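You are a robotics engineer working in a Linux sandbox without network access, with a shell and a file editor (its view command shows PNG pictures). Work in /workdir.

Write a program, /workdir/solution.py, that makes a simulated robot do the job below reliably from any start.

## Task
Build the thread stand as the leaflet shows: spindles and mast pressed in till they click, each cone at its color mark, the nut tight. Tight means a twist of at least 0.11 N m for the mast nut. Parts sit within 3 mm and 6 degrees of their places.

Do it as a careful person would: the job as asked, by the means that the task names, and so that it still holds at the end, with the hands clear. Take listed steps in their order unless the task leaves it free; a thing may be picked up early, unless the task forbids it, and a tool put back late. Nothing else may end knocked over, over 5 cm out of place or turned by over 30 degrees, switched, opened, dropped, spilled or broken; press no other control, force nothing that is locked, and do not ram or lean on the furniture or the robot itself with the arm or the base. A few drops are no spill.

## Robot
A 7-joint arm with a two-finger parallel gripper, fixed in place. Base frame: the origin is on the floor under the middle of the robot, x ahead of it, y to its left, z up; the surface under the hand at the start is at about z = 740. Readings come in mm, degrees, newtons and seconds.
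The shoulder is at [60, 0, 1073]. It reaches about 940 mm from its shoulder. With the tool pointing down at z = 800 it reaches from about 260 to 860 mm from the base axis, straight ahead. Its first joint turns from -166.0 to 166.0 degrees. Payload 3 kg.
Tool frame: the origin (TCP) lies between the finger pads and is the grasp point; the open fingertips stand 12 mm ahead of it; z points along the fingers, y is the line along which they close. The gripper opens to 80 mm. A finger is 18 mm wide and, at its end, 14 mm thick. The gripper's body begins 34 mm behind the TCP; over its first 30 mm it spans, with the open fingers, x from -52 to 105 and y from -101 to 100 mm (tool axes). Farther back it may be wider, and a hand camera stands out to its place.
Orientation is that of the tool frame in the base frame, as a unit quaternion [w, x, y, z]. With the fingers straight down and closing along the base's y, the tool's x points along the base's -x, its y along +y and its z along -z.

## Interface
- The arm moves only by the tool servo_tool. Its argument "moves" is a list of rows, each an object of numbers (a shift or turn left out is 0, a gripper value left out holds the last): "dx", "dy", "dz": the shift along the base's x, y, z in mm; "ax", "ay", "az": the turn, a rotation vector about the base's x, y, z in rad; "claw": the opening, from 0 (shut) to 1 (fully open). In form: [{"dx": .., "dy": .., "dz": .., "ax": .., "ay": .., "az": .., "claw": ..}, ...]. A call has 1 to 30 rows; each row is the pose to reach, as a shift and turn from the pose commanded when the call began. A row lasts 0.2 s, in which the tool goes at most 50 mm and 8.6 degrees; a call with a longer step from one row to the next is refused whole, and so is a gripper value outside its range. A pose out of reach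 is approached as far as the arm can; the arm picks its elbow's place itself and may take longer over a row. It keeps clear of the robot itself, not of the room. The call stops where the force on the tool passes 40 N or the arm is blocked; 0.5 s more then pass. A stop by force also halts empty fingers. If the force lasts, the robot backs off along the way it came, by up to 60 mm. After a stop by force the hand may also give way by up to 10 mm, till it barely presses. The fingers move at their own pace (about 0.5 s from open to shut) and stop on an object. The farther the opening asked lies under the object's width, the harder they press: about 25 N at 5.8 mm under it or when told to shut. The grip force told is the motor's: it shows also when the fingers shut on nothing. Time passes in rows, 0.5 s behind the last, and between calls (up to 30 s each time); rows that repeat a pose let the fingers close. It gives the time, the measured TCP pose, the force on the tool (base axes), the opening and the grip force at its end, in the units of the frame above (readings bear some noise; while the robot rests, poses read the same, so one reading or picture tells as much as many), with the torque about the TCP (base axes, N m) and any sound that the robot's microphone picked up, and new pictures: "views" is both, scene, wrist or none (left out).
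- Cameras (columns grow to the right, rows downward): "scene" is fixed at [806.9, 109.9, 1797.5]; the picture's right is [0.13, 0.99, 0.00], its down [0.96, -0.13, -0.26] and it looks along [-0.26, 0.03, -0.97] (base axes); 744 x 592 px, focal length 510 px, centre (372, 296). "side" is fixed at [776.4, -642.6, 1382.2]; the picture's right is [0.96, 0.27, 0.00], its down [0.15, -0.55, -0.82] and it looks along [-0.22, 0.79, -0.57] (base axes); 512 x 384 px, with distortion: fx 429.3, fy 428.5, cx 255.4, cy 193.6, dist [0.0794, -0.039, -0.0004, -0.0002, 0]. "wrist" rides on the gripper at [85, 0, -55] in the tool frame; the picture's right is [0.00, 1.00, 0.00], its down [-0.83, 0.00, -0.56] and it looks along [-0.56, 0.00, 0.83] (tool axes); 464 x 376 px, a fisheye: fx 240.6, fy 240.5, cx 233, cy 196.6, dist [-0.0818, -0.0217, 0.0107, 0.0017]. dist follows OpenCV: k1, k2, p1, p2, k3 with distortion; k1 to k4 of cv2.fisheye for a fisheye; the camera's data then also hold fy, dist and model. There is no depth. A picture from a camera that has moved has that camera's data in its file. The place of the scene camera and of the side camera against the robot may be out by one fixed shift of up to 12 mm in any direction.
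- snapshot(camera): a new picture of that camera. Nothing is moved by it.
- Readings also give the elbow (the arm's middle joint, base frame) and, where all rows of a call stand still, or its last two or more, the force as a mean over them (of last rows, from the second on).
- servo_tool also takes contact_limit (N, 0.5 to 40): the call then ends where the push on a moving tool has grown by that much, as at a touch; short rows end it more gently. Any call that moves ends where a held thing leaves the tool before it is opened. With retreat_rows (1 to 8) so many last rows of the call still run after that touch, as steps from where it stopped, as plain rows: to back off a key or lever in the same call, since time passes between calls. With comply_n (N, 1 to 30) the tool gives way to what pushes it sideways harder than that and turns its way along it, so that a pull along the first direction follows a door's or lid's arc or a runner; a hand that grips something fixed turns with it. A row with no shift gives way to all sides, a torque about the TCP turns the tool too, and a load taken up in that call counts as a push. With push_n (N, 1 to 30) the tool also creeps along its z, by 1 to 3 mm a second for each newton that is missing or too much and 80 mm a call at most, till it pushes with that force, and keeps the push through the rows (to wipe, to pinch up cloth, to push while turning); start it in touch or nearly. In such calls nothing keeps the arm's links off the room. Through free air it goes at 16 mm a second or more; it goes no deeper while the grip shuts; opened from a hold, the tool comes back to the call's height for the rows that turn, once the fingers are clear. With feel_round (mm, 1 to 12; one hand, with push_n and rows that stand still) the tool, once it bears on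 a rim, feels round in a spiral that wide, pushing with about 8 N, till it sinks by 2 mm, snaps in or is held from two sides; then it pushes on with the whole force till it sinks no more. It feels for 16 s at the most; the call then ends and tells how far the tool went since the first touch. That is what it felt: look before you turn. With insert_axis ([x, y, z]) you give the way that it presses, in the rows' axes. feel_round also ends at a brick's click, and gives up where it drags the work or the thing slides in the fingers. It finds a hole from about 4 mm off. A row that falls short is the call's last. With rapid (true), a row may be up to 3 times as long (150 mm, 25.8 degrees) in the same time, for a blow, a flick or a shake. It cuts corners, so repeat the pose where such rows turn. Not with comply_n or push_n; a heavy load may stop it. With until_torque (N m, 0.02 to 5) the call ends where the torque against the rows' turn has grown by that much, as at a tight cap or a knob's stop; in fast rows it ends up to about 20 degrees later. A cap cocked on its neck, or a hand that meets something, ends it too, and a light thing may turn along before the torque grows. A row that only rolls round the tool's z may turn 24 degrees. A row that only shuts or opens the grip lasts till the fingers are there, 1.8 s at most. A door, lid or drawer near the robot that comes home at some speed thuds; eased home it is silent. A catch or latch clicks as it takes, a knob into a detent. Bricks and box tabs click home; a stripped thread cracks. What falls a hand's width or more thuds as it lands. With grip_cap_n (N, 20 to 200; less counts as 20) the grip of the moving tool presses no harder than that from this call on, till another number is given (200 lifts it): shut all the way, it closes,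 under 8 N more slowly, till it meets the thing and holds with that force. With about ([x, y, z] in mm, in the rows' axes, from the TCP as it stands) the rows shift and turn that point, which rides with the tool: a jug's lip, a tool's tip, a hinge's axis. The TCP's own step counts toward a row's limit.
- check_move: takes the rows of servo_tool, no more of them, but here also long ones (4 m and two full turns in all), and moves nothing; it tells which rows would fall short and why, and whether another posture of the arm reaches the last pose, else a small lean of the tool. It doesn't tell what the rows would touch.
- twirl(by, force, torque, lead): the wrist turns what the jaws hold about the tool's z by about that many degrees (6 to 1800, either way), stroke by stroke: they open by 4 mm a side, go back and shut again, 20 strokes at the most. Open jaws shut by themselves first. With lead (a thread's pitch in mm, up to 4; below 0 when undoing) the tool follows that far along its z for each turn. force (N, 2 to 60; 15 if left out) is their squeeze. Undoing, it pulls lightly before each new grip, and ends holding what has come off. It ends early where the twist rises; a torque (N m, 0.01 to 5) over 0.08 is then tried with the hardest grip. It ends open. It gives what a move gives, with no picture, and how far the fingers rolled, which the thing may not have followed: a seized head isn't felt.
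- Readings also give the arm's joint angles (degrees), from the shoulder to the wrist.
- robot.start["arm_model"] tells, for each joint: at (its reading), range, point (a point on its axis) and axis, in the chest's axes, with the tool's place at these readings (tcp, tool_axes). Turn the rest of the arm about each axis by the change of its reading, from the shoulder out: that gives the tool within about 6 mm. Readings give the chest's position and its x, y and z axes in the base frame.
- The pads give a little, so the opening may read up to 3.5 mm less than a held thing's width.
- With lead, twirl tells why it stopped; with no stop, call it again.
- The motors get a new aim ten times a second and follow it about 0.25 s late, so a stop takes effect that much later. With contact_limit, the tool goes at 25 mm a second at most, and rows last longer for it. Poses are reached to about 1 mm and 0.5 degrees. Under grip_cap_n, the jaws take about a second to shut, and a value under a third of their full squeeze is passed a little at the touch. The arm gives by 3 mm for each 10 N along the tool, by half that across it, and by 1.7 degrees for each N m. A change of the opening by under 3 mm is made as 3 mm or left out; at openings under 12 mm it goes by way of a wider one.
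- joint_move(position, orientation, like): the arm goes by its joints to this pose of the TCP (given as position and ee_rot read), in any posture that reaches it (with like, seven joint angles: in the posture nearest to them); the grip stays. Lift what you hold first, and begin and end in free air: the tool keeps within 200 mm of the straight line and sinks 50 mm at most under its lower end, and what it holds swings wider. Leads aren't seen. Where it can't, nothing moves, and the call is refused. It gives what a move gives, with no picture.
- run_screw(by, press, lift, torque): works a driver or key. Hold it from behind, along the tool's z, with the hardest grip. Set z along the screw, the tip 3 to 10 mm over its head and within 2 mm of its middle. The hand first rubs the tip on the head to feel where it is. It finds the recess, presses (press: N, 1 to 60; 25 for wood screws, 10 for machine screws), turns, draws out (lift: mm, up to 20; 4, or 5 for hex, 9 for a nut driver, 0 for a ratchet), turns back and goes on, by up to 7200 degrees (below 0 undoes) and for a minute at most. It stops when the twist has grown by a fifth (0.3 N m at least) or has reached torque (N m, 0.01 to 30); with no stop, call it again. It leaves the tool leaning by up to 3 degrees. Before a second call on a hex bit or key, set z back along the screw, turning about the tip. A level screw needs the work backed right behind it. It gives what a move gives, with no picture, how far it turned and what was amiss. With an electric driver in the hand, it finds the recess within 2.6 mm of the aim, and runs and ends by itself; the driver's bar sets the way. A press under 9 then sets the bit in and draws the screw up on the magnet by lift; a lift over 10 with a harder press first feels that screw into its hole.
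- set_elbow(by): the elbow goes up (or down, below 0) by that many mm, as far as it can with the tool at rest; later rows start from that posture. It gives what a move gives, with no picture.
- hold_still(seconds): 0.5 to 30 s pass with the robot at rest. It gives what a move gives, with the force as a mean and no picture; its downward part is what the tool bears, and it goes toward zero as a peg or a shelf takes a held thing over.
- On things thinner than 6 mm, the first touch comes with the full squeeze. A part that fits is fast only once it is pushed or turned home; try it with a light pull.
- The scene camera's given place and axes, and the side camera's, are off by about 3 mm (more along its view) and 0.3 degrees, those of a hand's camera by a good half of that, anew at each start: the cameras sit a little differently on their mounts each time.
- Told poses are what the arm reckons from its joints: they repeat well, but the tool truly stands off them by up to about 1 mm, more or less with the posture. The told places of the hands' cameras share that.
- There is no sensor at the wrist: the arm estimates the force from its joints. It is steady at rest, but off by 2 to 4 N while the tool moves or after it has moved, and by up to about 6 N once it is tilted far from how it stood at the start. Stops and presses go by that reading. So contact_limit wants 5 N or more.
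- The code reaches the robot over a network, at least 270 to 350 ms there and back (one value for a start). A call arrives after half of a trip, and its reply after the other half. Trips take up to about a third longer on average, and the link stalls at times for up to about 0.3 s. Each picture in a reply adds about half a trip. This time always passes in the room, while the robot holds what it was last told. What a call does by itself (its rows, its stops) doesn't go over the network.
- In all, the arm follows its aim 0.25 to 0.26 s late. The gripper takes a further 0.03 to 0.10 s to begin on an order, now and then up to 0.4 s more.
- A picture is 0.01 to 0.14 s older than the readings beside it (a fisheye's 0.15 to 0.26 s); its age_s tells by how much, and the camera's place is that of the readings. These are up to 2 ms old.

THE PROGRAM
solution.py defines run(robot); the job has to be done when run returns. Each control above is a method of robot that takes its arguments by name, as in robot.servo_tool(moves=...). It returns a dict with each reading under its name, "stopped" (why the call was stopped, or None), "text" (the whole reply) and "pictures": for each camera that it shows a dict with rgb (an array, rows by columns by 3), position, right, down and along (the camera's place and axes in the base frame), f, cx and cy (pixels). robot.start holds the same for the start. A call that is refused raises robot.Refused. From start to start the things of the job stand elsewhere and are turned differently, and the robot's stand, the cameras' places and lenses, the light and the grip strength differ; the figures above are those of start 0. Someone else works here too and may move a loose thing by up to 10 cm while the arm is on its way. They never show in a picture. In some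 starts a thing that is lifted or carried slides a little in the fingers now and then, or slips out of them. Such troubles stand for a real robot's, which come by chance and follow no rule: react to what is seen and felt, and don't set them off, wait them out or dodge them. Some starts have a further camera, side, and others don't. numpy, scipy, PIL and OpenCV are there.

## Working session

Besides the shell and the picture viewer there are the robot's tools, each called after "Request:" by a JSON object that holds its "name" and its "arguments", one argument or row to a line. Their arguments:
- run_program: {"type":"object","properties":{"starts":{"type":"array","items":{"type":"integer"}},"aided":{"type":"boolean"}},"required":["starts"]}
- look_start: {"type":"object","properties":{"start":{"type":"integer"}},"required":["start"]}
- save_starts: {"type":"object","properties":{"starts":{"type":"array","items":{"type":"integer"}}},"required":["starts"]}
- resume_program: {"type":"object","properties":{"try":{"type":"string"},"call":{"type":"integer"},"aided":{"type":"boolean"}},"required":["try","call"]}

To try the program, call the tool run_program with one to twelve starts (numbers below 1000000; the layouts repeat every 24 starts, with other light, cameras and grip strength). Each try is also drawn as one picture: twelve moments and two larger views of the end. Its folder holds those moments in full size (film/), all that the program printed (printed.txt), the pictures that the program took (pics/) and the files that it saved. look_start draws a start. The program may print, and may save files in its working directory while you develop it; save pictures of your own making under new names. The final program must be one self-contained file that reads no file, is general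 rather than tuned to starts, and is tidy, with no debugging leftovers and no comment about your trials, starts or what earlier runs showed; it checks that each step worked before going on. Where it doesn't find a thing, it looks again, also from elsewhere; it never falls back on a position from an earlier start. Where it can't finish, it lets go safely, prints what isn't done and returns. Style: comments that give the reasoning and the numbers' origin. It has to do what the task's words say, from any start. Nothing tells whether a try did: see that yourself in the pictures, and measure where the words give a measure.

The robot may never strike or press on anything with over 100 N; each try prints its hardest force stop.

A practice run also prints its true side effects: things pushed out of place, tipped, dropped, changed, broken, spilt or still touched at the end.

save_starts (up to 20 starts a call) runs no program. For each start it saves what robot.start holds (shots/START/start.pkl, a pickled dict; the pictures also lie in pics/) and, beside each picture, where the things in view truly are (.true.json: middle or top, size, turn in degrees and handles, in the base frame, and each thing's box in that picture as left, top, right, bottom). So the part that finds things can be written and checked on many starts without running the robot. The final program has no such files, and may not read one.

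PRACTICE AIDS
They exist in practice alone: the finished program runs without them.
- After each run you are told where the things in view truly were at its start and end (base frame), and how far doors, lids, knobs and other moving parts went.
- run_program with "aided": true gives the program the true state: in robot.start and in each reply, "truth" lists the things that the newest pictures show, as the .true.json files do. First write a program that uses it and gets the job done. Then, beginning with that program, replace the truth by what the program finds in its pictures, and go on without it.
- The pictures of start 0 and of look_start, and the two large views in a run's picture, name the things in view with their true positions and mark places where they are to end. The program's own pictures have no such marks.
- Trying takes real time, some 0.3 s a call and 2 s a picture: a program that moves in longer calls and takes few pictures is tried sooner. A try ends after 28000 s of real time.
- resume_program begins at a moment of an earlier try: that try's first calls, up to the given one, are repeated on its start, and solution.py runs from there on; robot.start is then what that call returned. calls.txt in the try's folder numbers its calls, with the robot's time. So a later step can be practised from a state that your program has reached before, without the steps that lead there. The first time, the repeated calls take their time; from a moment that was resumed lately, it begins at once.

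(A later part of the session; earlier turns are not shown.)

```bash
cd /workdir && ls && wc -l src/*.py && cat build.sh && cat src/a_base.py src/b_view.py
```

```text
build.sh
cal0.npy
cam.py
dev_wrap.py
ds.py
fake.py
lay.py
lg.py
lib0.py
meas.py
mont.py
pics
prof.py
rd.py
runs
shots
show.sh
solution.py
src
start0
t.py
t2.py
t3.py
tail_cm.py
tail_data.py
tail_x.py
v
  131 src/a_base.py
  201 src/b_view.py
  213 src/c_shapes.py
  259 src/d_fit.py
  213 src/e_arm.py
  134 src/f_space.py
  161 src/g_eyes.py
  235 src/h_hands.py
  183 src/i_job.py
    4 src/z_run.py
 1734 total
#!/bin/bash
# build.sh final | build.sh dev [tail.py]
cd /workdir
if [ "$1" = final ]; then cat src/*.py > solution.py; else cat src/*.py dev_wrap.py $2 > solution.py; fi
python3 -c "import ast;ast.parse(open('/workdir/solution.py').read())" && wc -l solution.py
python3 -m pyflakes solution.py 2>/dev/null
"""Builds the thread stand of the leaflet.

Order of work (the leaflet's): spindles, foam pads, cone holders, lower mast, cones, upper
mast, guide bar, nut.

Lengths are mm and angles degrees. Once the stand's base has been found, everything is
reckoned in the kit's frame: x along the row of spindle holes, y from that row toward the
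leaflet, z up with the table at TABLE. The kit's dimensions were measured in close views of
the hand camera; where the kit stands and where its parts lie is found anew in every run.
"""
import heapq
from copy import copy
from functools import cached_property, lru_cache
from itertools import islice, permutations, product

import cv2
import numpy as np
from scipy.optimize import least_squares
from scipy.spatial.transform import Rotation

EX, EY, UP = np.eye(3)

TABLE, BOARD, BASE = 740.0, 749.0, 771.0           # heights of the three top faces
TABLE_AREA = (-555, 555, -340, 330)                # x from, x to, y from, y to
BOARD_AREA = (-410, 410, -286, 34)
BASE_AREA = (-152, 152, -161, -61)
LEAFLET_AREA = (-225, 225, 28, 330)
RACK_AREA, RACK = (-402, -168, -25, 5), 767.0      # the block that the rods come in
SPINDLE_HOLES = np.array([[x, -127.0, BASE] for x in (-112.5, -37.5, 37.5, 112.5)])
MAST_HOLE = np.array([0.0, -81.0, BASE])
BASE_HOLES = np.vstack([SPINDLE_HOLES, MAST_HOLE])
HOLE_DEPTH = 16.0


class Failed(Exception):
    """A step did not work; the message says what was seen or felt."""


# ---------------------------------------------------------------------------- geometry

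def unit(v):
    return v / (np.linalg.norm(v, axis=-1, keepdims=True) + 1e-12)


def length(v):
    return float(np.linalg.norm(v))


def turn(vector):
    """Matrix of a rotation vector given in degrees."""
    return Rotation.from_rotvec(vector, degrees=True).as_matrix()


def turn_between(start, end):
    """Rotation vector, in degrees, that takes one orientation to another."""
    return Rotation.from_matrix(end @ start.T).as_rotvec(degrees=True)


def angle_between(a, b):
    return float(np.degrees(np.arctan2(length(np.cross(a, b)), a @ b)))


def swing(a, b):
    """Rotation vector of the least turn from direction a to direction b."""
    axis = np.cross(a, b)
    if length(axis) < 1e-9:
        axis = np.cross(a, EX + 0.1 * EY)
    return unit(axis) * angle_between(a, b)


def compass(heading):
    return np.array([np.cos(np.radians(heading)), np.sin(np.radians(heading)), 0.0])


def bearing(v):
    return float(np.degrees(np.arctan2(v[1], v[0])))


def wrap(angle, middle=0.0):
    return (angle - middle + 180) % 360 - 180 + middle


def hand_down(heading, tilt=0.0):
    """Tool axes with the fingers down and the hand camera facing along heading.

    A tilt above 0 makes the fingers point toward the heading, too.
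    """
    ahead = compass(heading)
    across = np.cross(UP, ahead)
    return turn(-tilt * across) @ np.column_stack([-ahead, across, -UP])


def heading_and_lean(axes):
    """Splits tool axes into a heading and the lean (a rotation vector) away from plumb."""
    lean = swing(-UP, axes[:, 2])
    return bearing(-(turn(-lean) @ axes[:, 0])), lean


def inside(area, points, margin=0.0):
    x, y = points[..., 0], points[..., 1]
    return ((x > area[0] - margin) & (x < area[1] + margin)
            & (y > area[2] - margin) & (y < area[3] + margin))


class Pose:
    """A frame: its origin, and its axes as the columns of a matrix."""

    def __init__(self, origin, axes):
        self.origin, self.axes = np.array(origin, float), np.array(axes, float)

    def __matmul__(self, other):
        return Pose(self.out(other.origin), self.axes @ other.axes)

    def inverse(self):
        return Pose(-self.origin @ self.axes, self.axes.T)

    def out(self, points):
        """From this frame to the one that it is given in."""
        return points @ self.axes.T + self.origin

    def into(self, points):
        return (points - self.origin) @ self.axes

    def shifted(self, by):
        return Pose(self.origin + by, self.axes)

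    def at_height(self, z):
        return self.shifted((z - self.origin[2]) * UP)


IDENTITY = Pose(np.zeros(3), np.eye(3))


# ---------------------------------------------------------------------------- pictures

# Brightness and two colour differences. Taken of logarithms, they let shade cancel.
TONE = np.array([[1 / 3, 1 / 3, 1 / 3], [1.2, 0, -1.2], [0.8, -1.6, 0.8]], np.float32).T
DARK = 25           # added first, so that the grain in dark places makes no edges
EDGE = 0.02         # the change of tone per pixel of a faint edge, about twice the grain's

# Hue and its half width, saturation, brightness. The board's wood has hue 34, saturation 0.4.
COLOURS = {"red": (-4, 16, (0.55, 1), (0.1, 9)), "orange": (21, 9, (0.58, 1), (0.55, 9)),
           "yellow": (48, 12, (0.65, 1), (0.2, 9)), "green": (120, 40, (0.35, 1), (0.08, 9)),
           "blue": (230, 30, (0.42, 1), (0.1, 9)), "dark": (0, 180, (0, 0.36), (0, 0.6)),
           "white": (0, 180, (0, 0.22), (0.55, 9))}


class View:
    """A picture with its camera (pinhole, radial or fisheye), placed in the kit's frame."""

    def __init__(self, picture, kit=IDENTITY, mount=np.zeros(6), white=np.ones(3)):
        self.picture, self.white = picture, white
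        axes = np.column_stack([picture["right"], picture["down"], picture["along"]])
        told = Pose(picture["position"], Rotation.from_matrix(axes).as_matrix())
        self.pose = kit.inverse() @ told @ Pose(mount[:3], turn(mount[3:]))
        self.focal = np.array([picture["f"], picture.get("fy") or picture["f"]], float)
        self.centre = np.array([picture["cx"], picture["cy"]], float)
        self.fisheye = picture.get("model") == "fisheye"
        self.dist = np.asarray(picture.get("dist", np.zeros(5)), float)
        self.hand = None            # the hand's blocks, where they may hide things

    @cached_property
    def rgb(self):
        return cv2.GaussianBlur(np.asarray(self.picture["rgb"], np.float32), (0, 0), 0.5)

    def project(self, points):
        q = self.pose.into(points)
        k = self.dist
        if self.fisheye:
            r = np.hypot(q[..., 0], q[..., 1]) + 1e-9
            t = np.minimum(np.arctan2(r, q[..., 2]), 1.4)
            s = t * t
            scale = t * (1 + s * (k[0] + s * (k[1] + s * (k[2] + s * k[3])))) / r
        else:
            depth = np.maximum(q[..., 2], 1.0)
            s = np.minimum((q[..., 0] ** 2 + q[..., 1] ** 2) / depth ** 2, 1.5)
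            scale = (1 + s * (k[0] + s * (k[1] + s * k[4]))) / depth
        return q[..., :2] * scale[..., None] * self.focal + self.centre

    def shows(self, pixels):
        """Which pixels lie in the picture and, for the fisheye, in its image circle."""
        rows, columns = self.rgb.shape[:2]
        ok = inside((0, columns - 1, 0, rows - 1), pixels, -3)
        if self.fisheye:
            ok &= np.linalg.norm(pixels - self.centre, axis=-1) < 0.92 * self.focal[0]
        return ok

    def colours(self, pixels):
        return sample(self.rgb, pixels)

    @cached_property
    def edges(self):
        return edge_field(self.rgb)

    @cached_property
    def hsv(self):
        """Colours without the light's cast, and brightness against most of the picture's."""
        balanced = cv2.GaussianBlur(self.rgb, (0, 0), 1.0) / self.white * self.white.mean()
        hsv = cv2.cvtColor(balanced.astype(np.float32), cv2.COLOR_RGB2HSV)
        rows, columns = hsv.shape[:2]
        hsv[..., 2] /= np.percentile(hsv[rows // 9:2 * rows // 3, columns // 5:-columns // 5, 2], 70)
        return hsv

    def has_colour(self, colour, points):
        """Whether the picture has this colour where the points show (0 to 1)."""
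        hue, width, (s_low, s_high), (v_low, v_high) = COLOURS[colour]
        h, s, v = np.moveaxis(self.hsv, 2, 0)
        mask = (abs(wrap(h - hue)) <= width) & (s >= s_low) & (s <= s_high) & (v > v_low) & (v < v_high)
        return sample(mask.astype(np.float32), self.project(points))


def edge_field(rgb):
    """Each pixel's edge as a vector at twice its angle, near 1 long at a clear edge."""
    tone = np.log(cv2.GaussianBlur(rgb, (0, 0), 0.7) + DARK) @ TONE
    gx, gy = (cv2.Sobel(tone, cv2.CV_32F, i, 1 - i) / 8 for i in (1, 0))
    xx, yy, xy = (cv2.GaussianBlur(v.sum(axis=2), (0, 0), 0.8) for v in (gx * gx, gy * gy, gx * gy))
    return np.dstack([xx - yy, 2 * xy]) / (xx + yy + EDGE ** 2)[..., None]


def sample(image, pixels):
    """Values of an image between its pixels."""
    flat = pixels.reshape(-1, pixels.shape[-2], 2).astype(np.float32)
    values = cv2.remap(image, flat, None, cv2.INTER_LINEAR, borderMode=cv2.BORDER_REPLICATE)
    return values.reshape(pixels.shape[:-1] + image.shape[2:])


class Plan:
    """A picture redrawn to scale on a level plane; columns run along x and rows along y."""

    def __init__(self, view, area, z, step):
        self.corner, self.step = np.array([area[0], area[2], z], float), step
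        x, y = np.meshgrid(np.arange(area[0], area[1], step), np.arange(area[2], area[3], step))
        self.points = np.dstack([x, y, np.full_like(x, z)]).astype(float)
        pixels = view.project(self.points)
        self.rgb, self.valid = view.colours(pixels), view.shows(pixels)

    def point(self, column, row):
        return self.corner + self.step * np.array([column, row, 0.0])


def disc(radius):
    size = 2 * int(round(radius)) + 1
    return cv2.getStructuringElement(cv2.MORPH_ELLIPSE, (size, size))


def dark_holes(view, area, z, diameter):
    """Middles of round dark holes in a bright level face."""
    plan = Plan(view, area, z, diameter / 12)
    grey = cv2.GaussianBlur(plan.rgb.mean(axis=2), (0, 0), 1.0)
    # Closing with a disc wider than the hole gives the brightness of the face round it.
    depth = 1 - grey / (cv2.morphologyEx(grey, cv2.MORPH_CLOSE, disc(11)) + 1)
    count, labels, stats, _ = cv2.connectedComponentsWithStats(
        ((depth > 0.4) & plan.valid).astype(np.uint8))
    holes = []
    for i in range(1, count):
        _, _, width, height, size = stats[i]
        if 35 < size < 230 and max(width, height) < 1.4 * min(width, height) \
                and size > 0.62 * width * height:
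            rows, columns = np.nonzero(cv2.dilate((labels == i).astype(np.uint8), disc(2)))
            weight = np.clip(depth[rows, columns] - 0.2, 0, 0.35)
            holes.append(plan.point(columns @ weight / weight.sum(), rows @ weight / weight.sum()))
    return np.array(holes).reshape(-1, 3)


def match_holes(found, pattern, tolerance):
    """Lays a rigid pattern of holes on the found ones; gives pairs (pattern index, point)."""
    best, best_cost = [], np.inf
    for i, j in zip(*np.triu_indices(len(pattern), 1)):
        span = pattern[j] - pattern[i]
        gaps = np.linalg.norm(found[:, None] - found[None], axis=-1)
        for a, b in zip(*np.nonzero(abs(gaps - length(span)) < tolerance)):
            axes = turn(UP * (bearing(found[b] - found[a]) - bearing(span)))
            laid = (pattern - (pattern[i] + pattern[j]) / 2) @ axes.T + (found[a] + found[b]) / 2
            miss = np.linalg.norm(laid[:, None] - found[None], axis=-1)
            # Of two equal matches, the one that turns the pattern less wins.
            cost = np.minimum(miss.min(axis=1), tolerance).sum() + 0.2 * tolerance * (1 - axes[0, 0])
            if cost < best_cost:
                best_cost = cost
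                best = [(k, found[m.argmin()]) for k, m in enumerate(miss) if m.min() < tolerance]
    return best


def kit_in_scene(view):
    """The kit's frame as the scene camera shows it, and how well it matches (up to 1).

    The wooden board with the white base and bar on it is matched at every turn. Wood is
    told from the grey table and the white parts by red exceeding blue.
    """
    step, half = 6.0, 450
    plan = Plan(view, (-600, 1500, -1350, 1350), BOARD + 8, step)
    red, blue = plan.rgb[..., 0], plan.rgb[..., 2]
    warmth = cv2.GaussianBlur((red - blue) / (red + blue + 60) * plan.valid, (0, 0), 1.0)
    x, y = np.meshgrid(*[np.arange(-half, half + 1, step)] * 2)
    middle = np.array([0.0, (BOARD_AREA[2] + BOARD_AREA[3]) / 2, 0.0])
    best = (-1.0, IDENTITY)
    for yaw in range(0, 360, 3):
        axes = turn(UP * yaw)
        points = np.dstack([x, y, 0 * x]) @ axes + middle
        white = inside(BASE_AREA, points) | inside((-130, 130, -11, 11), points)
        wood = inside(BOARD_AREA, points) & ~white
        used = inside(BOARD_AREA, points, 36)
        template = ((wood - wood[used].mean()) * used).astype(np.float32)
        match = cv2.matchTemplate(warmth, template, cv2.TM_CCORR)
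        _, _, _, (column, row) = cv2.minMaxLoc(match)
        patch = warmth[row:row + len(x), column:column + len(x)]
        quality = np.corrcoef(patch[used], template[used])[0, 1]
        origin = plan.point(column, row) + [half, half, 0] - axes @ middle
        kit = Pose([origin[0], origin[1], 0], axes)
        # The leaflet faces whoever works here, so the robot is in front of the board.
        if quality > best[0] and kit.into(np.zeros(3))[1] < BOARD_AREA[2]:
            best = (quality, kit)
    return best[1], best[0]


def calibrate(sightings, kit):
    """Fits the kit's place and turn, and the hand camera's mount, to sightings of the base's holes.

    The kit's height is kept, as pictures from above can't tell it from the mount's. The
    spreads that hold the mount are the stated ones (2 mm, more along the view, 0.2 degrees). Also gives the
    error that is left, in pixels.
    """
    def frames(x):
        return kit @ Pose([x[0], x[1], 0], turn(UP * x[2])), x[3:]

    def misses(x):
        frame, mount = frames(x)
        pixels = [(View(picture, frame, mount).project(BASE_HOLES[index]) - seen).ravel() / 0.5
                  for picture, index, seen in sightings]
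        return np.concatenate(pixels + [x[3:6] / [2, 2, 4], x[6:] / 0.2])

    best = least_squares(misses, np.zeros(9), loss="soft_l1", f_scale=2.0)
    return *frames(best.x), 0.5 * float(np.sqrt(np.mean(best.fun[:-6] ** 2)))
```

```bash
cd /workdir && cat src/c_shapes.py src/d_fit.py
```

```text
# ---------------------------------------------------------------------------- shapes

class Block:
    """A box, given by its limits (x from, x to, y from, y to, z from, z to) in a frame."""

    def __init__(self, limits, frame=IDENTITY):
        low, high = np.array(limits[::2], float), np.array(limits[1::2], float)
        self.half = (high - low) / 2
        self.pose = frame @ Pose((high + low) / 2, np.eye(3))

    def distance(self, points):
        q = abs(self.pose.into(points)) - self.half
        return np.linalg.norm(np.maximum(q, 0), axis=-1) + np.minimum(q.max(axis=-1), 0)

    def skin(self, spacing):
        """Points on its faces."""
        ticks = [np.linspace(-h, h, int(np.ceil(2 * h / spacing)) + 1) for h in self.half]
        grid = np.stack(np.meshgrid(*ticks), axis=-1).reshape(-1, 3)
        return self.pose.out(grid[(abs(grid) > self.half - 1e-6).any(axis=1)])


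class Kind:
    """A sort of part.

    profile is its outline as (height, radius) from the foot up, bores are the radii of the
    holes in its foot and top, and grip is the TCP's height over its foot when it is held.
    """

    def __init__(self, name, colour, profile, bores, grip):
        self.name, self.colour, self.bores, self.grip = name, colour, bores, grip
        self.heights, self.radii = np.array(profile, float).T
        self.height, self.width = self.heights[-1], 2 * self.radii.max()
        self.rod = self.height > 4 * self.width     # can stand only in a hole

    def radius(self, height):
        return np.interp(height, self.heights, self.radii)


# Parts are held near their tops, so that the hand's body stays over their neighbours. The
# nut's grip keeps the fingertips 4 mm over its foot, clear of the bar while it is turned.
SPINDLE = Kind("spindle", None, [(0, 2.5), (2, 4), (84, 4), (91, 2.5)], (0, 0), 80)
LOWER_MAST = Kind("lower mast", "dark", [(0, 3.5), (16, 4), (16.1, 6.8), (116, 6.8)], (0, 4.7), 105)
UPPER_MAST = Kind("upper mast", None, [(0, 3.5), (16, 4), (16.1, 5.9), (116, 5.9), (116.1, 3),
                                       (132.5, 3)], (0, 0), 105)
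PAD = Kind("foam pad", "dark", [(0, 26), (8, 26)], (5.2, 5.2), 12)
HOLDER = Kind("cone holder", "white", [(0, 16.4), (37.8, 11.3)], (4.1, 4.1), 29)
NUT = Kind("nut", "orange", [(0, 12.5), (16, 12.5)], (2.9, 2.9), 16)
BAR = Kind("guide bar", "white", [(0, 11), (8, 11)], (3.5, 3.5), 4)
CONES = {colour: Kind(colour + " cone", colour, [(0, 27.9), (94.6, 19.5), (99, 12), (106, 11.2)],
                      (17, 8.6), 87) for colour in ("red", "yellow", "green", "blue")}


class Part:
    """A round part somewhere. Its pose has the origin at its middle and z toward its top."""

    def __init__(self, kind, middle, axis=UP):
        self.kind = kind
        self.pose = Pose(middle, turn(swing(UP, np.asarray(axis, float))))
        self.extent = np.hypot(kind.height, kind.width) / 2

    @classmethod
    def standing(cls, kind, foot):
        return cls(kind, np.asarray(foot, float) + UP * kind.height / 2)

    @property
    def middle(self):
        return self.pose.origin

    @property
    def axis(self):
        return self.pose.axes[:, 2]

    @property
    def tilt(self):
        return angle_between(self.axis, UP)

    def point(self, height):
        """The point of its axis so far above its foot."""
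        return self.middle + self.axis * (height - self.kind.height / 2)

    def moved(self, frame):
        other = copy(self)
        other.pose = frame @ self.pose
        return other

    def shifted(self, by):
        return self.moved(IDENTITY.shifted(by))

    def distance(self, points):
        q = self.pose.into(points)
        half = self.kind.height / 2
        radial = np.hypot(q[..., 0], q[..., 1]) - self.kind.radius(q[..., 2] + half)
        axial = abs(q[..., 2]) - half
        return (np.hypot(np.maximum(radial, 0), np.maximum(axial, 0))
                + np.minimum(np.maximum(radial, axial), 0))

    def skin(self, spacing):
        heights = np.linspace(0, self.kind.height, int(self.kind.height / spacing) + 2)
        angles = np.radians(np.arange(0, 360, 30))
        h, a = (v.ravel() for v in np.meshgrid(heights, angles))
        r = self.kind.radius(h)
        return self.pose.out(np.c_[r * np.cos(a), r * np.sin(a), h - self.kind.height / 2])

    def outline(self, eye, spacing=2.5):
        """Points and tangents of the edges that face the eye, and which of them are bold.

        Outlines against the background and the rims of bores are bold; a crease between two
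        faces that are both in sight may show little.
        """
        kind = self.kind
        eye = self.pose.into(eye) + UP * kind.height / 2
        away, toward = np.hypot(eye[0], eye[1]), np.arctan2(eye[1], eye[0])
        h = np.r_[0, kind.heights, kind.height]
        r = np.r_[kind.bores[0], kind.radii, kind.bores[1]]
        normal = unit(np.c_[np.diff(h), -np.diff(r)])       # of each face: outward, upward
        # A face is in sight at the angles a from the eye's side where gain * cos(a) > bar.
        gain = normal[:, 0] * away
        bar = normal[:, 0] * r[:-1] - normal[:, 1] * (eye[2] - h[:-1])
        rows = []
        for i in np.nonzero(r)[0]:
            a = np.linspace(0, 2 * np.pi, int(np.clip(6.3 * r[i] / spacing, 24, 48)), False)
            faces = [j for j in (i - 1, i) if 0 <= j < len(gain)]
            in_sight = sum((gain[j] * np.cos(a) > bar[j]).astype(int) for j in faces)
            a, bold = a[in_sight > 0] + toward, in_sight[in_sight > 0] == 1
            rows.append(np.c_[r[i] * np.cos(a), r[i] * np.sin(a), h[i] + 0 * a,
                              -np.sin(a), np.cos(a), 0 * a, bold])
        for j in np.nonzero((abs(bar) < abs(gain)) & (np.diff(h) > 2))[0]:
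            count = int(np.clip((h[j + 1] - h[j]) / spacing, 2, 24))
            t = (np.arange(count)[:, None] + 0.5) / count
            for a in toward + np.array([-1, 1]) * np.arccos(bar[j] / gain[j]):
                start, end = (np.array([r[k] * np.cos(a), r[k] * np.sin(a), h[k]])
                              for k in (j, j + 1))
                rows.append(np.c_[start + t * (end - start),
                                  np.tile(np.r_[unit(end - start), 1], (count, 1))])
        rows = np.vstack(rows)
        return (self.pose.out(rows[:, :3] - UP * kind.height / 2),
                rows[:, 3:6] @ self.pose.axes.T, rows[:, 6] > 0)


class Bar(Part):
    """The guide bar, 260 by 22 by 8 mm. Its pose has x along it."""

    BLOCK = Block((-130, 130, -11, 11, -4, 4))
    HOLES = np.array([[x, 0.0, 4.0] for x in (0, -112.5, -37.5, 37.5, 112.5)])
    RADII = (3.5, 2.3, 2.3, 2.3, 2.3)       # the hole for the stud, and the thread eyes

    def __init__(self, middle, heading=0.0):
        super().__init__(BAR, middle)
        self.pose, self.extent = Pose(middle, turn(UP * heading)), 130.0

    def distance(self, points):
        return self.BLOCK.distance(self.pose.into(points))

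    def skin(self, spacing):
        return self.pose.out(self.BLOCK.skin(spacing))

    def outline(self, eye, spacing=5.0):
        eye, half, rows = self.pose.into(eye), self.BLOCK.half, []
        for along, side, level in product((0, 1), (-1, 1), (-1, 1)):
            in_sight = int(side * eye[1 - along] > half[1 - along]) + int(level * eye[2] > half[2])
            for t in np.arange(5 - half[along], half[along] - 4.9, spacing / (1 + 2 * along)):
                point = half * [side, side, level]
                point[along] = t
                rows += [np.r_[point, np.eye(3)[along], in_sight == 1]] * (in_sight > 0)
        for hole, radius in zip(self.HOLES * [1, 1, np.sign(eye[2])], self.RADII):
            rows += [np.r_[hole + radius * compass(a), compass(a + 90), 1] for a in range(0, 360, 24)]
        rows = np.array(rows)
        return self.pose.out(rows[:, :3]), rows[:, 3:6] @ self.pose.axes.T, rows[:, 6] > 0


def hand_blocks(opening, frame=IDENTITY):
    """The gripper in the tool's frame: (fingers, body, hand camera).

    The sizes are the stated ones, told apart into boxes from pictures of the hand.
    """
    fingers = []
    for side in (-1, 1):
        for inner, outer, z in ((0, 14, (-5, 12)), (2, 20, (-20, -5)), (4, 26, (-34, -20))):
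            y = sorted(side * (opening / 2 + v) for v in (inner, outer))
            fingers.append(Block((-9.5, 9.5, *y, *z), frame))
    body = [Block(limits, frame) for limits in (
        (-21, 21, -100, 100, -50, -41), (-30, 30, -103, 103, -120, -50),
        (-21, 21, -92, 92, -41, -34), (-52, -30, -16, 16, -87, -42))]
    return fingers, body, [Block((30, 110, -16, 16, -95, -47), frame)]


def fixtures():
    """What stays where it is. The table is taken to go on, as the robot's stand is as high."""
    # The leaflet leans back by 32 degrees from the board's rear edge.
    leaflet = Block((-213, 213, 0, 60, -10, 302), Pose([0, 34, BOARD], turn(-32 * EX)))
    rests = [Block((x - 5, x + 5, -20, 20, BOARD, 765)) for x in (-100, 100)]
    return [Block((-3000, 3000, -3000, 3000, 0, TABLE)), Block((*BOARD_AREA, 700, BOARD)),
            Block((*BASE_AREA, 700, BASE)), Block((*RACK_AREA, 700, RACK)), leaflet, *rests]


def floor_under(points):
    """The height of the table, board, rack or base under points."""
    z = np.full(points.shape[:-1], TABLE)
    for area, top in ((BOARD_AREA, BOARD), (RACK_AREA, RACK), (BASE_AREA, BASE)):
        z = np.where(inside(area, points), top, z)
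    return z


def clearance(points, things, most=60.0):
    """The least distance from points to things, counted up to most."""
    middle = (points.min(axis=0) + points.max(axis=0)) / 2
    reach = np.linalg.norm(points - middle, axis=1).max()
    for thing in things:
        if thing.distance(middle) - reach < most:
            most = min(most, thing.distance(points).min())
    return float(most)


# ---------------------------------------------------------------------------- seeing parts

def edges_in(view, part, covers=()):
    """The part's edges that the view shows: points, tangents, and which of them are bold."""
    eye = view.pose.origin
    points, tangents, bold = part.outline(eye)
    shown = view.shows(view.project(points))
    toward = unit(eye - points)[:, None]
    # Walk from each point toward the camera and see whether something is in the way.
    shown &= part.distance(points[:, None] + toward * np.array([[3], [8], [20]])).min(axis=1) > -0.7
    steps = np.linspace(0.01, 0.95, 40)[:, None]
    rays = points[:, None] + (eye - points)[:, None] * steps
    middle_ray = part.middle + (eye - part.middle) * steps
    for cover in [*covers, *(view.hand or ())]:
        if cover.distance(middle_ray).min() < part.extent + 5:
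            shown &= cover.distance(rays).min(axis=1) > 0.3
    return points[shown], tangents[shown], bold[shown], bold[shown].sum() / max(bold.sum(), 1)


def normals_in(view, points, tangents):
    pixels = view.project(points)
    along = unit(view.project(points + 0.2 * tangents) - pixels)
    return pixels, np.c_[-along[:, 1], along[:, 0]]


def likeness(views, part, covers=(), shifts=np.zeros((1, 3))):
    """How well the pictures' edges follow the part's (up to 1), for each shift.

    Creases count only where they help, as the light may leave them unseen.
    """
    total, weights = np.zeros(len(shifts)), 0.0
    for view in views:
        points, tangents, bold, share = edges_in(view, part, covers)
        if bold.sum() < 8:
            continue
        _, n = normals_in(view, points, tangents)
        doubled = np.c_[n[:, 0] ** 2 - n[:, 1] ** 2, 2 * n[:, 0] * n[:, 1]]
        match = (sample(view.edges, view.project(points + shifts[:, None])) * doubled).sum(axis=2)
        total += share * np.maximum(match[:, bold].mean(axis=1), match.mean(axis=1))
        weights += share
    return total / max(weights, 0.6)


def slide(views, part, reach, covers=(), ways=(EX, EY)):
    """The best place for the part within reach along the ways, and its likeness there."""
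    ticks = np.linspace(-reach, reach, 2 * int(min(reach / 1.2, 12) if len(ways) > 1 else 2 * reach) + 1)
    shifts = np.array(list(product(ticks, repeat=len(ways)))) @ np.array(ways)
    scores = likeness(views, part, covers, shifts)
    best = (scores - 0.04 * (np.linalg.norm(shifts, axis=1) / reach) ** 2).argmax()
    return part.shifted(shifts[best]), float(scores[best])


def nearest_edges(view, pixels, normals, reach):
    """How far along each normal the picture's edge lies (pixels), and how clear it is."""
    ticks = np.arange(-reach - 1.5, reach + 1.6, 0.5)
    along = normals[:, ::-1] * [1, -1]
    across = pixels[:, None] + normals[:, None] * ticks[:, None]
    rgb = sum(view.colours(across + k * along[:, None]) for k in (-1, 0, 1)) / 3
    # No logarithm here: it would pull each edge toward its dark side.
    tone = rgb / (rgb.mean(axis=1, keepdims=True) + DARK) @ TONE
    change = np.linalg.norm(tone[:, 4:] - tone[:, :-4], axis=2) / 2
    ticks = ticks[2:-2]
    middle = change[:, 1:-1]
    peak = (middle >= change[:, :-2]) & (middle >= change[:, 2:])
    clear = middle ** 2 / (middle ** 2 + (1.5 * EDGE) ** 2) * peak
    i = (clear * middle ** 0.25 * np.exp(-0.5 * (ticks[1:-1] / reach) ** 2)).argmax(axis=1)
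    rows = np.arange(len(i))
    before, at, after = (change[rows, i + k] for k in range(3))
    between = np.clip((after - before) / (2 * (2 * at - before - after) + 1e-9), -0.5, 0.5)
    return ticks[i + 1] + 0.5 * between, clear[rows, i]


def fit(views, guess, spread, covers=(), frame=np.eye(3), pivot=None, reaches=(4, 3, 2, 2, 1.5)):
    """Moves a part till its edges lie on those of the pictures.

    spread says how far it may stray from the guess: three shifts and three turns (about the
    pivot, else its middle) along the axes of the frame.
    """
    pivot = guess.middle if pivot is None else pivot

    def motion(x):
        axes = turn(frame @ x[3:])
        return Pose(pivot + frame @ x[:3] - axes @ pivot, axes)

    x, hold = np.zeros(6), np.diag(1 / np.array(spread, float) ** 2)
    for reach in reaches:
        now = motion(x)
        nudges = [motion(x + 0.1 * e) @ now.inverse() for e in np.eye(6)]
        rates, misses, weights = [np.zeros((0, 6))], [[]], [[]]
        for view in views:
            points, tangents, bold, _ = edges_in(view, guess.moved(now), covers)
            if len(points) >= 8:
                pixels, normals = normals_in(view, points, tangents)
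                miss, clear = nearest_edges(view, pixels, normals, reach)
                rates.append(np.column_stack([((view.project(nudge.out(points)) - pixels)
                                               * normals).sum(axis=1) / 0.1 for nudge in nudges]))
                misses.append(miss)
                weights.append(clear * np.where(bold, 1, 0.5))
        rates, misses, weights = np.vstack(rates), np.concatenate(misses), np.concatenate(weights)
        step = np.zeros(6)
        for _ in range(4):      # edges that lie far off belong to something else
            w = weights / (1 + ((misses - rates @ step) / (reach / 3)) ** 2)
            step = np.linalg.solve((rates.T * w) @ rates + hold, rates.T @ (w * misses) - hold @ x)
        x += step
    return guess.moved(motion(x))


def nearest_views(views, point, most=3):
    """The views that show the point from nearest, clear of the fingers."""
    def shown(view):
        ray = point + (view.pose.origin - point) * np.linspace(0.02, 0.98, 60)[:, None]
        return view.shows(view.project(point)) and clearance(ray, view.hand or (), 3) > 2
    return sorted(filter(shown, views), key=lambda view: length(view.pose.origin - point))[:most]


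def resting_poses(kind, place):
    """How a part may rest with its middle over a place: (standing or leaning, fallen over)."""
    half, foot = kind.height / 2, kind.radii[0]
    ring = np.array([compass(a) for a in range(0, 360, 15)])
    floors = floor_under(place + ring * (foot + 15))
    place = place * [1, 1, 0]
    up = [Part(kind, place + UP * (floor + half)) for floor in np.unique(floors)]
    if np.ptp(floors) > 0:      # one side on a step, leaning away from it
        downhill = unit((floors.mean() - floors) @ ring)
        for tilt in np.radians([12, 20]):
            z = floors.min() + foot * np.sin(tilt) + half * np.cos(tilt)
            up.append(Part(kind, place + UP * z, np.cos(tilt) * UP + np.sin(tilt) * downhill))
    floor, fallen = float(floor_under(place)), []
    if kind is HOLDER:
        fallen.append(Part(kind, place + UP * (floor + half), -UP))
    if kind is not PAD:         # a tapered part lies with its narrow end lower
        taper = (kind.radius(0.2 * kind.height) - kind.radius(0.8 * kind.height)) / (1.2 * half)
        fallen += [Part(kind, place + UP * (floor + kind.radius(half)),
                        unit(compass(a) - taper * UP)) for a in range(0, 360, 15)]
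    return up, fallen


def settle(views, part, covers=()):
    """Fits a part that is nearly placed, held to stand where it seems to. Gives its likeness."""
    if part.kind.rod and part.tilt < 10:        # on the bottom of a hole, with a little play
        part = fit(views, part, (1.5, 1.5, 0.3, 0.7, 0.7, 1), covers, pivot=part.point(0))
        return part, likeness(views, part, covers)[0]
    if part.kind is BAR:        # too narrow to show its roll
        part = fit(views, part, (4, 4, 3, 0.1, 2, 5), covers, part.pose.axes)
        return part, likeness(views, part, covers)[0]
    free = fit(views, part, (4, 4, 3, 8, 8, 8), covers)
    free_score, foot = likeness(views, free, covers)[0], free.point(0)
    floor = floor_under(foot + np.array([EX, -EX, EY, -EY]) * 0.35 * part.kind.radii[0])
    if free.tilt < 9 and np.ptp(floor) == 0 and abs(foot[2] - floor[0]) < 4:
        standing = copy(free)
        standing.pose = Pose([*free.middle[:2], floor[0] + part.kind.height / 2],
                             turn(swing(free.axis, UP)) @ free.pose.axes)
        standing = fit(views, standing, (3, 3, 0.6, 0.01, 0.01, 3), covers)
        score = likeness(views, standing, covers)[0]
        if free.tilt < 4 or score > free_score - 0.03:
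            return standing, score
    return free, free_score


def colour_share(views, part):
    """How much of the part's body has its kind's colour."""
    kind = part.kind
    if kind.colour is None:
        return 1.0
    points = np.array([part.point(h) + part.pose.axes @ compass(a) * 0.7 * kind.radius(h)
                       for h in kind.height * np.array([0.25, 0.5, 0.7]) for a in range(0, 360, 45)])
    return max(float(view.has_colour(kind.colour, points).mean()) for view in views)


SEEN, SURE = 0.55, 0.72     # likeness: a part scores about 0.85, and what isn't one under 0.5
ROD_SEEN = 0.4              # enough where the place is known, as for bright steel against wood


def recognise(views, kind, place, reach, covers=(), fallen_too=True):
    """The part of this kind that best explains the pictures round a place, and its likeness."""
    views = nearest_views(views, place)
    best = (None, 0.0)
    for poses in resting_poses(kind, place)[:1 + fallen_too] if views else ():
        tried = sorted((slide(views, pose, reach, covers) for pose in poses), key=lambda t: -t[1])
        for part, score in tried[:3]:
            if score > max(0.2, best[1] - 0.3):
                part, score = settle(views, part, covers)
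                if score > best[1] and colour_share(views, part) > 0.5:
                    best = (part, score)
        if best[1] > SURE:
            break
    return best


def likely_places(views, kind, area):
    """Yields places where the kind's colour gathers, the likeliest first."""
    step = 3.0
    heights = (15, 80) if kind in CONES.values() else (min(kind.height, kind.width) / 2,)
    total = weights = 0
    for view, height in product(views, heights):
        plan = Plan(view, area, BOARD + height, step)
        sign = view.has_colour(kind.colour, plan.points)
        if kind.colour == "white":
            # The table and base are pale, too, but a part has edges running all ways round it.
            edges = edge_field(plan.rgb)
            every_way = (cv2.GaussianBlur(np.linalg.norm(edges, axis=2), (0, 0), 4.5)
                         - np.linalg.norm(cv2.GaussianBlur(edges, (0, 0), 4.5), axis=2))
            sign = cv2.blur(sign, (7, 7)) * every_way * 3
        elif kind.colour == "dark":     # so is the floor beyond the table
            sign = sign * inside(TABLE_AREA, plan.points, -12)
        weight = plan.valid / np.linalg.norm(plan.points - view.pose.origin, axis=2) ** 3
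        if view.hand:       # the lower third of the hand camera's picture is full of fingers
            weight = weight * (view.project(plan.points)[..., 1] < 0.66 * len(view.rgb))
        total, weights = total + weight * sign, weights + weight
    sign = cv2.GaussianBlur(total / (weights + 1e-12), (0, 0), kind.width / 4 / step)
    sign[inside(LEAFLET_AREA, plan.points)] = 0     # it shows pictures of the parts
    while sign.max() > 0.15:
        row, column = np.unravel_index(sign.argmax(), sign.shape)
        cv2.circle(sign, (int(column), int(row)), int(max(20, kind.width / 2) / step), 0, -1)
        yield plan.point(column, row) * [1, 1, 0] + UP * (BOARD + 10)


def discover(views, kind, area, known, wanted):
    """Parts of a kind in an area that aren't among the known things; stops at so many."""
    if kind is BAR:
        return find_bar(views, area, known)
    found, doubtful = [], []
    places = list(islice(likely_places(views, kind, area), 60))

    def keep(part):
        if len(found) < wanted and clearance(part.middle[None], known + found, 9) > 3:
            found.append(part)

    # First the quick test for standing parts, then the slow one for any pose.
    for fallen_too, enough, tries in ((False, SURE, 45), (True, SEEN + 0.08, 16)):
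        free = (place for place in places if len(found) < wanted and clearance(
            place + np.outer((-8, 0, 15), UP), known + found, 5) > 4)
        for place in islice(free, tries):
            part, score = recognise(views, kind, place, 12, known + found, fallen_too)
            if score > enough:
                keep(part)
            elif score > SEEN - 0.05:       # the close look before the grip will tell
                doubtful.append((score, part))
    for _, part in sorted(doubtful, key=lambda pair: -pair[0]):
        keep(part)
    return found


def find_bar(views, area, covers):
    """The bar, found by its row of holes, as a list of one or none."""
    best = ([], SEEN)
    for view, z in product(views, (TABLE + 8, BOARD + 8, BOARD + 20)):
        holes = dark_holes(view, area, z, 5.5)
        pairs = match_holes(holes[~inside(LEAFLET_AREA, holes)][:40], Bar.HOLES, 2.5)
        if len(pairs) >= 3:
            along = Bar.HOLES[[i for i, _ in pairs], 0]
            way, middle = np.polyfit(along, np.array([point for _, point in pairs]), 1)
            bar, score = settle(nearest_views(views, middle) or [view],
                                Bar(middle - 4 * UP, bearing(way)), covers)
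            if score > best[1]:
                best = ([bar], score)
    return best[0]
```

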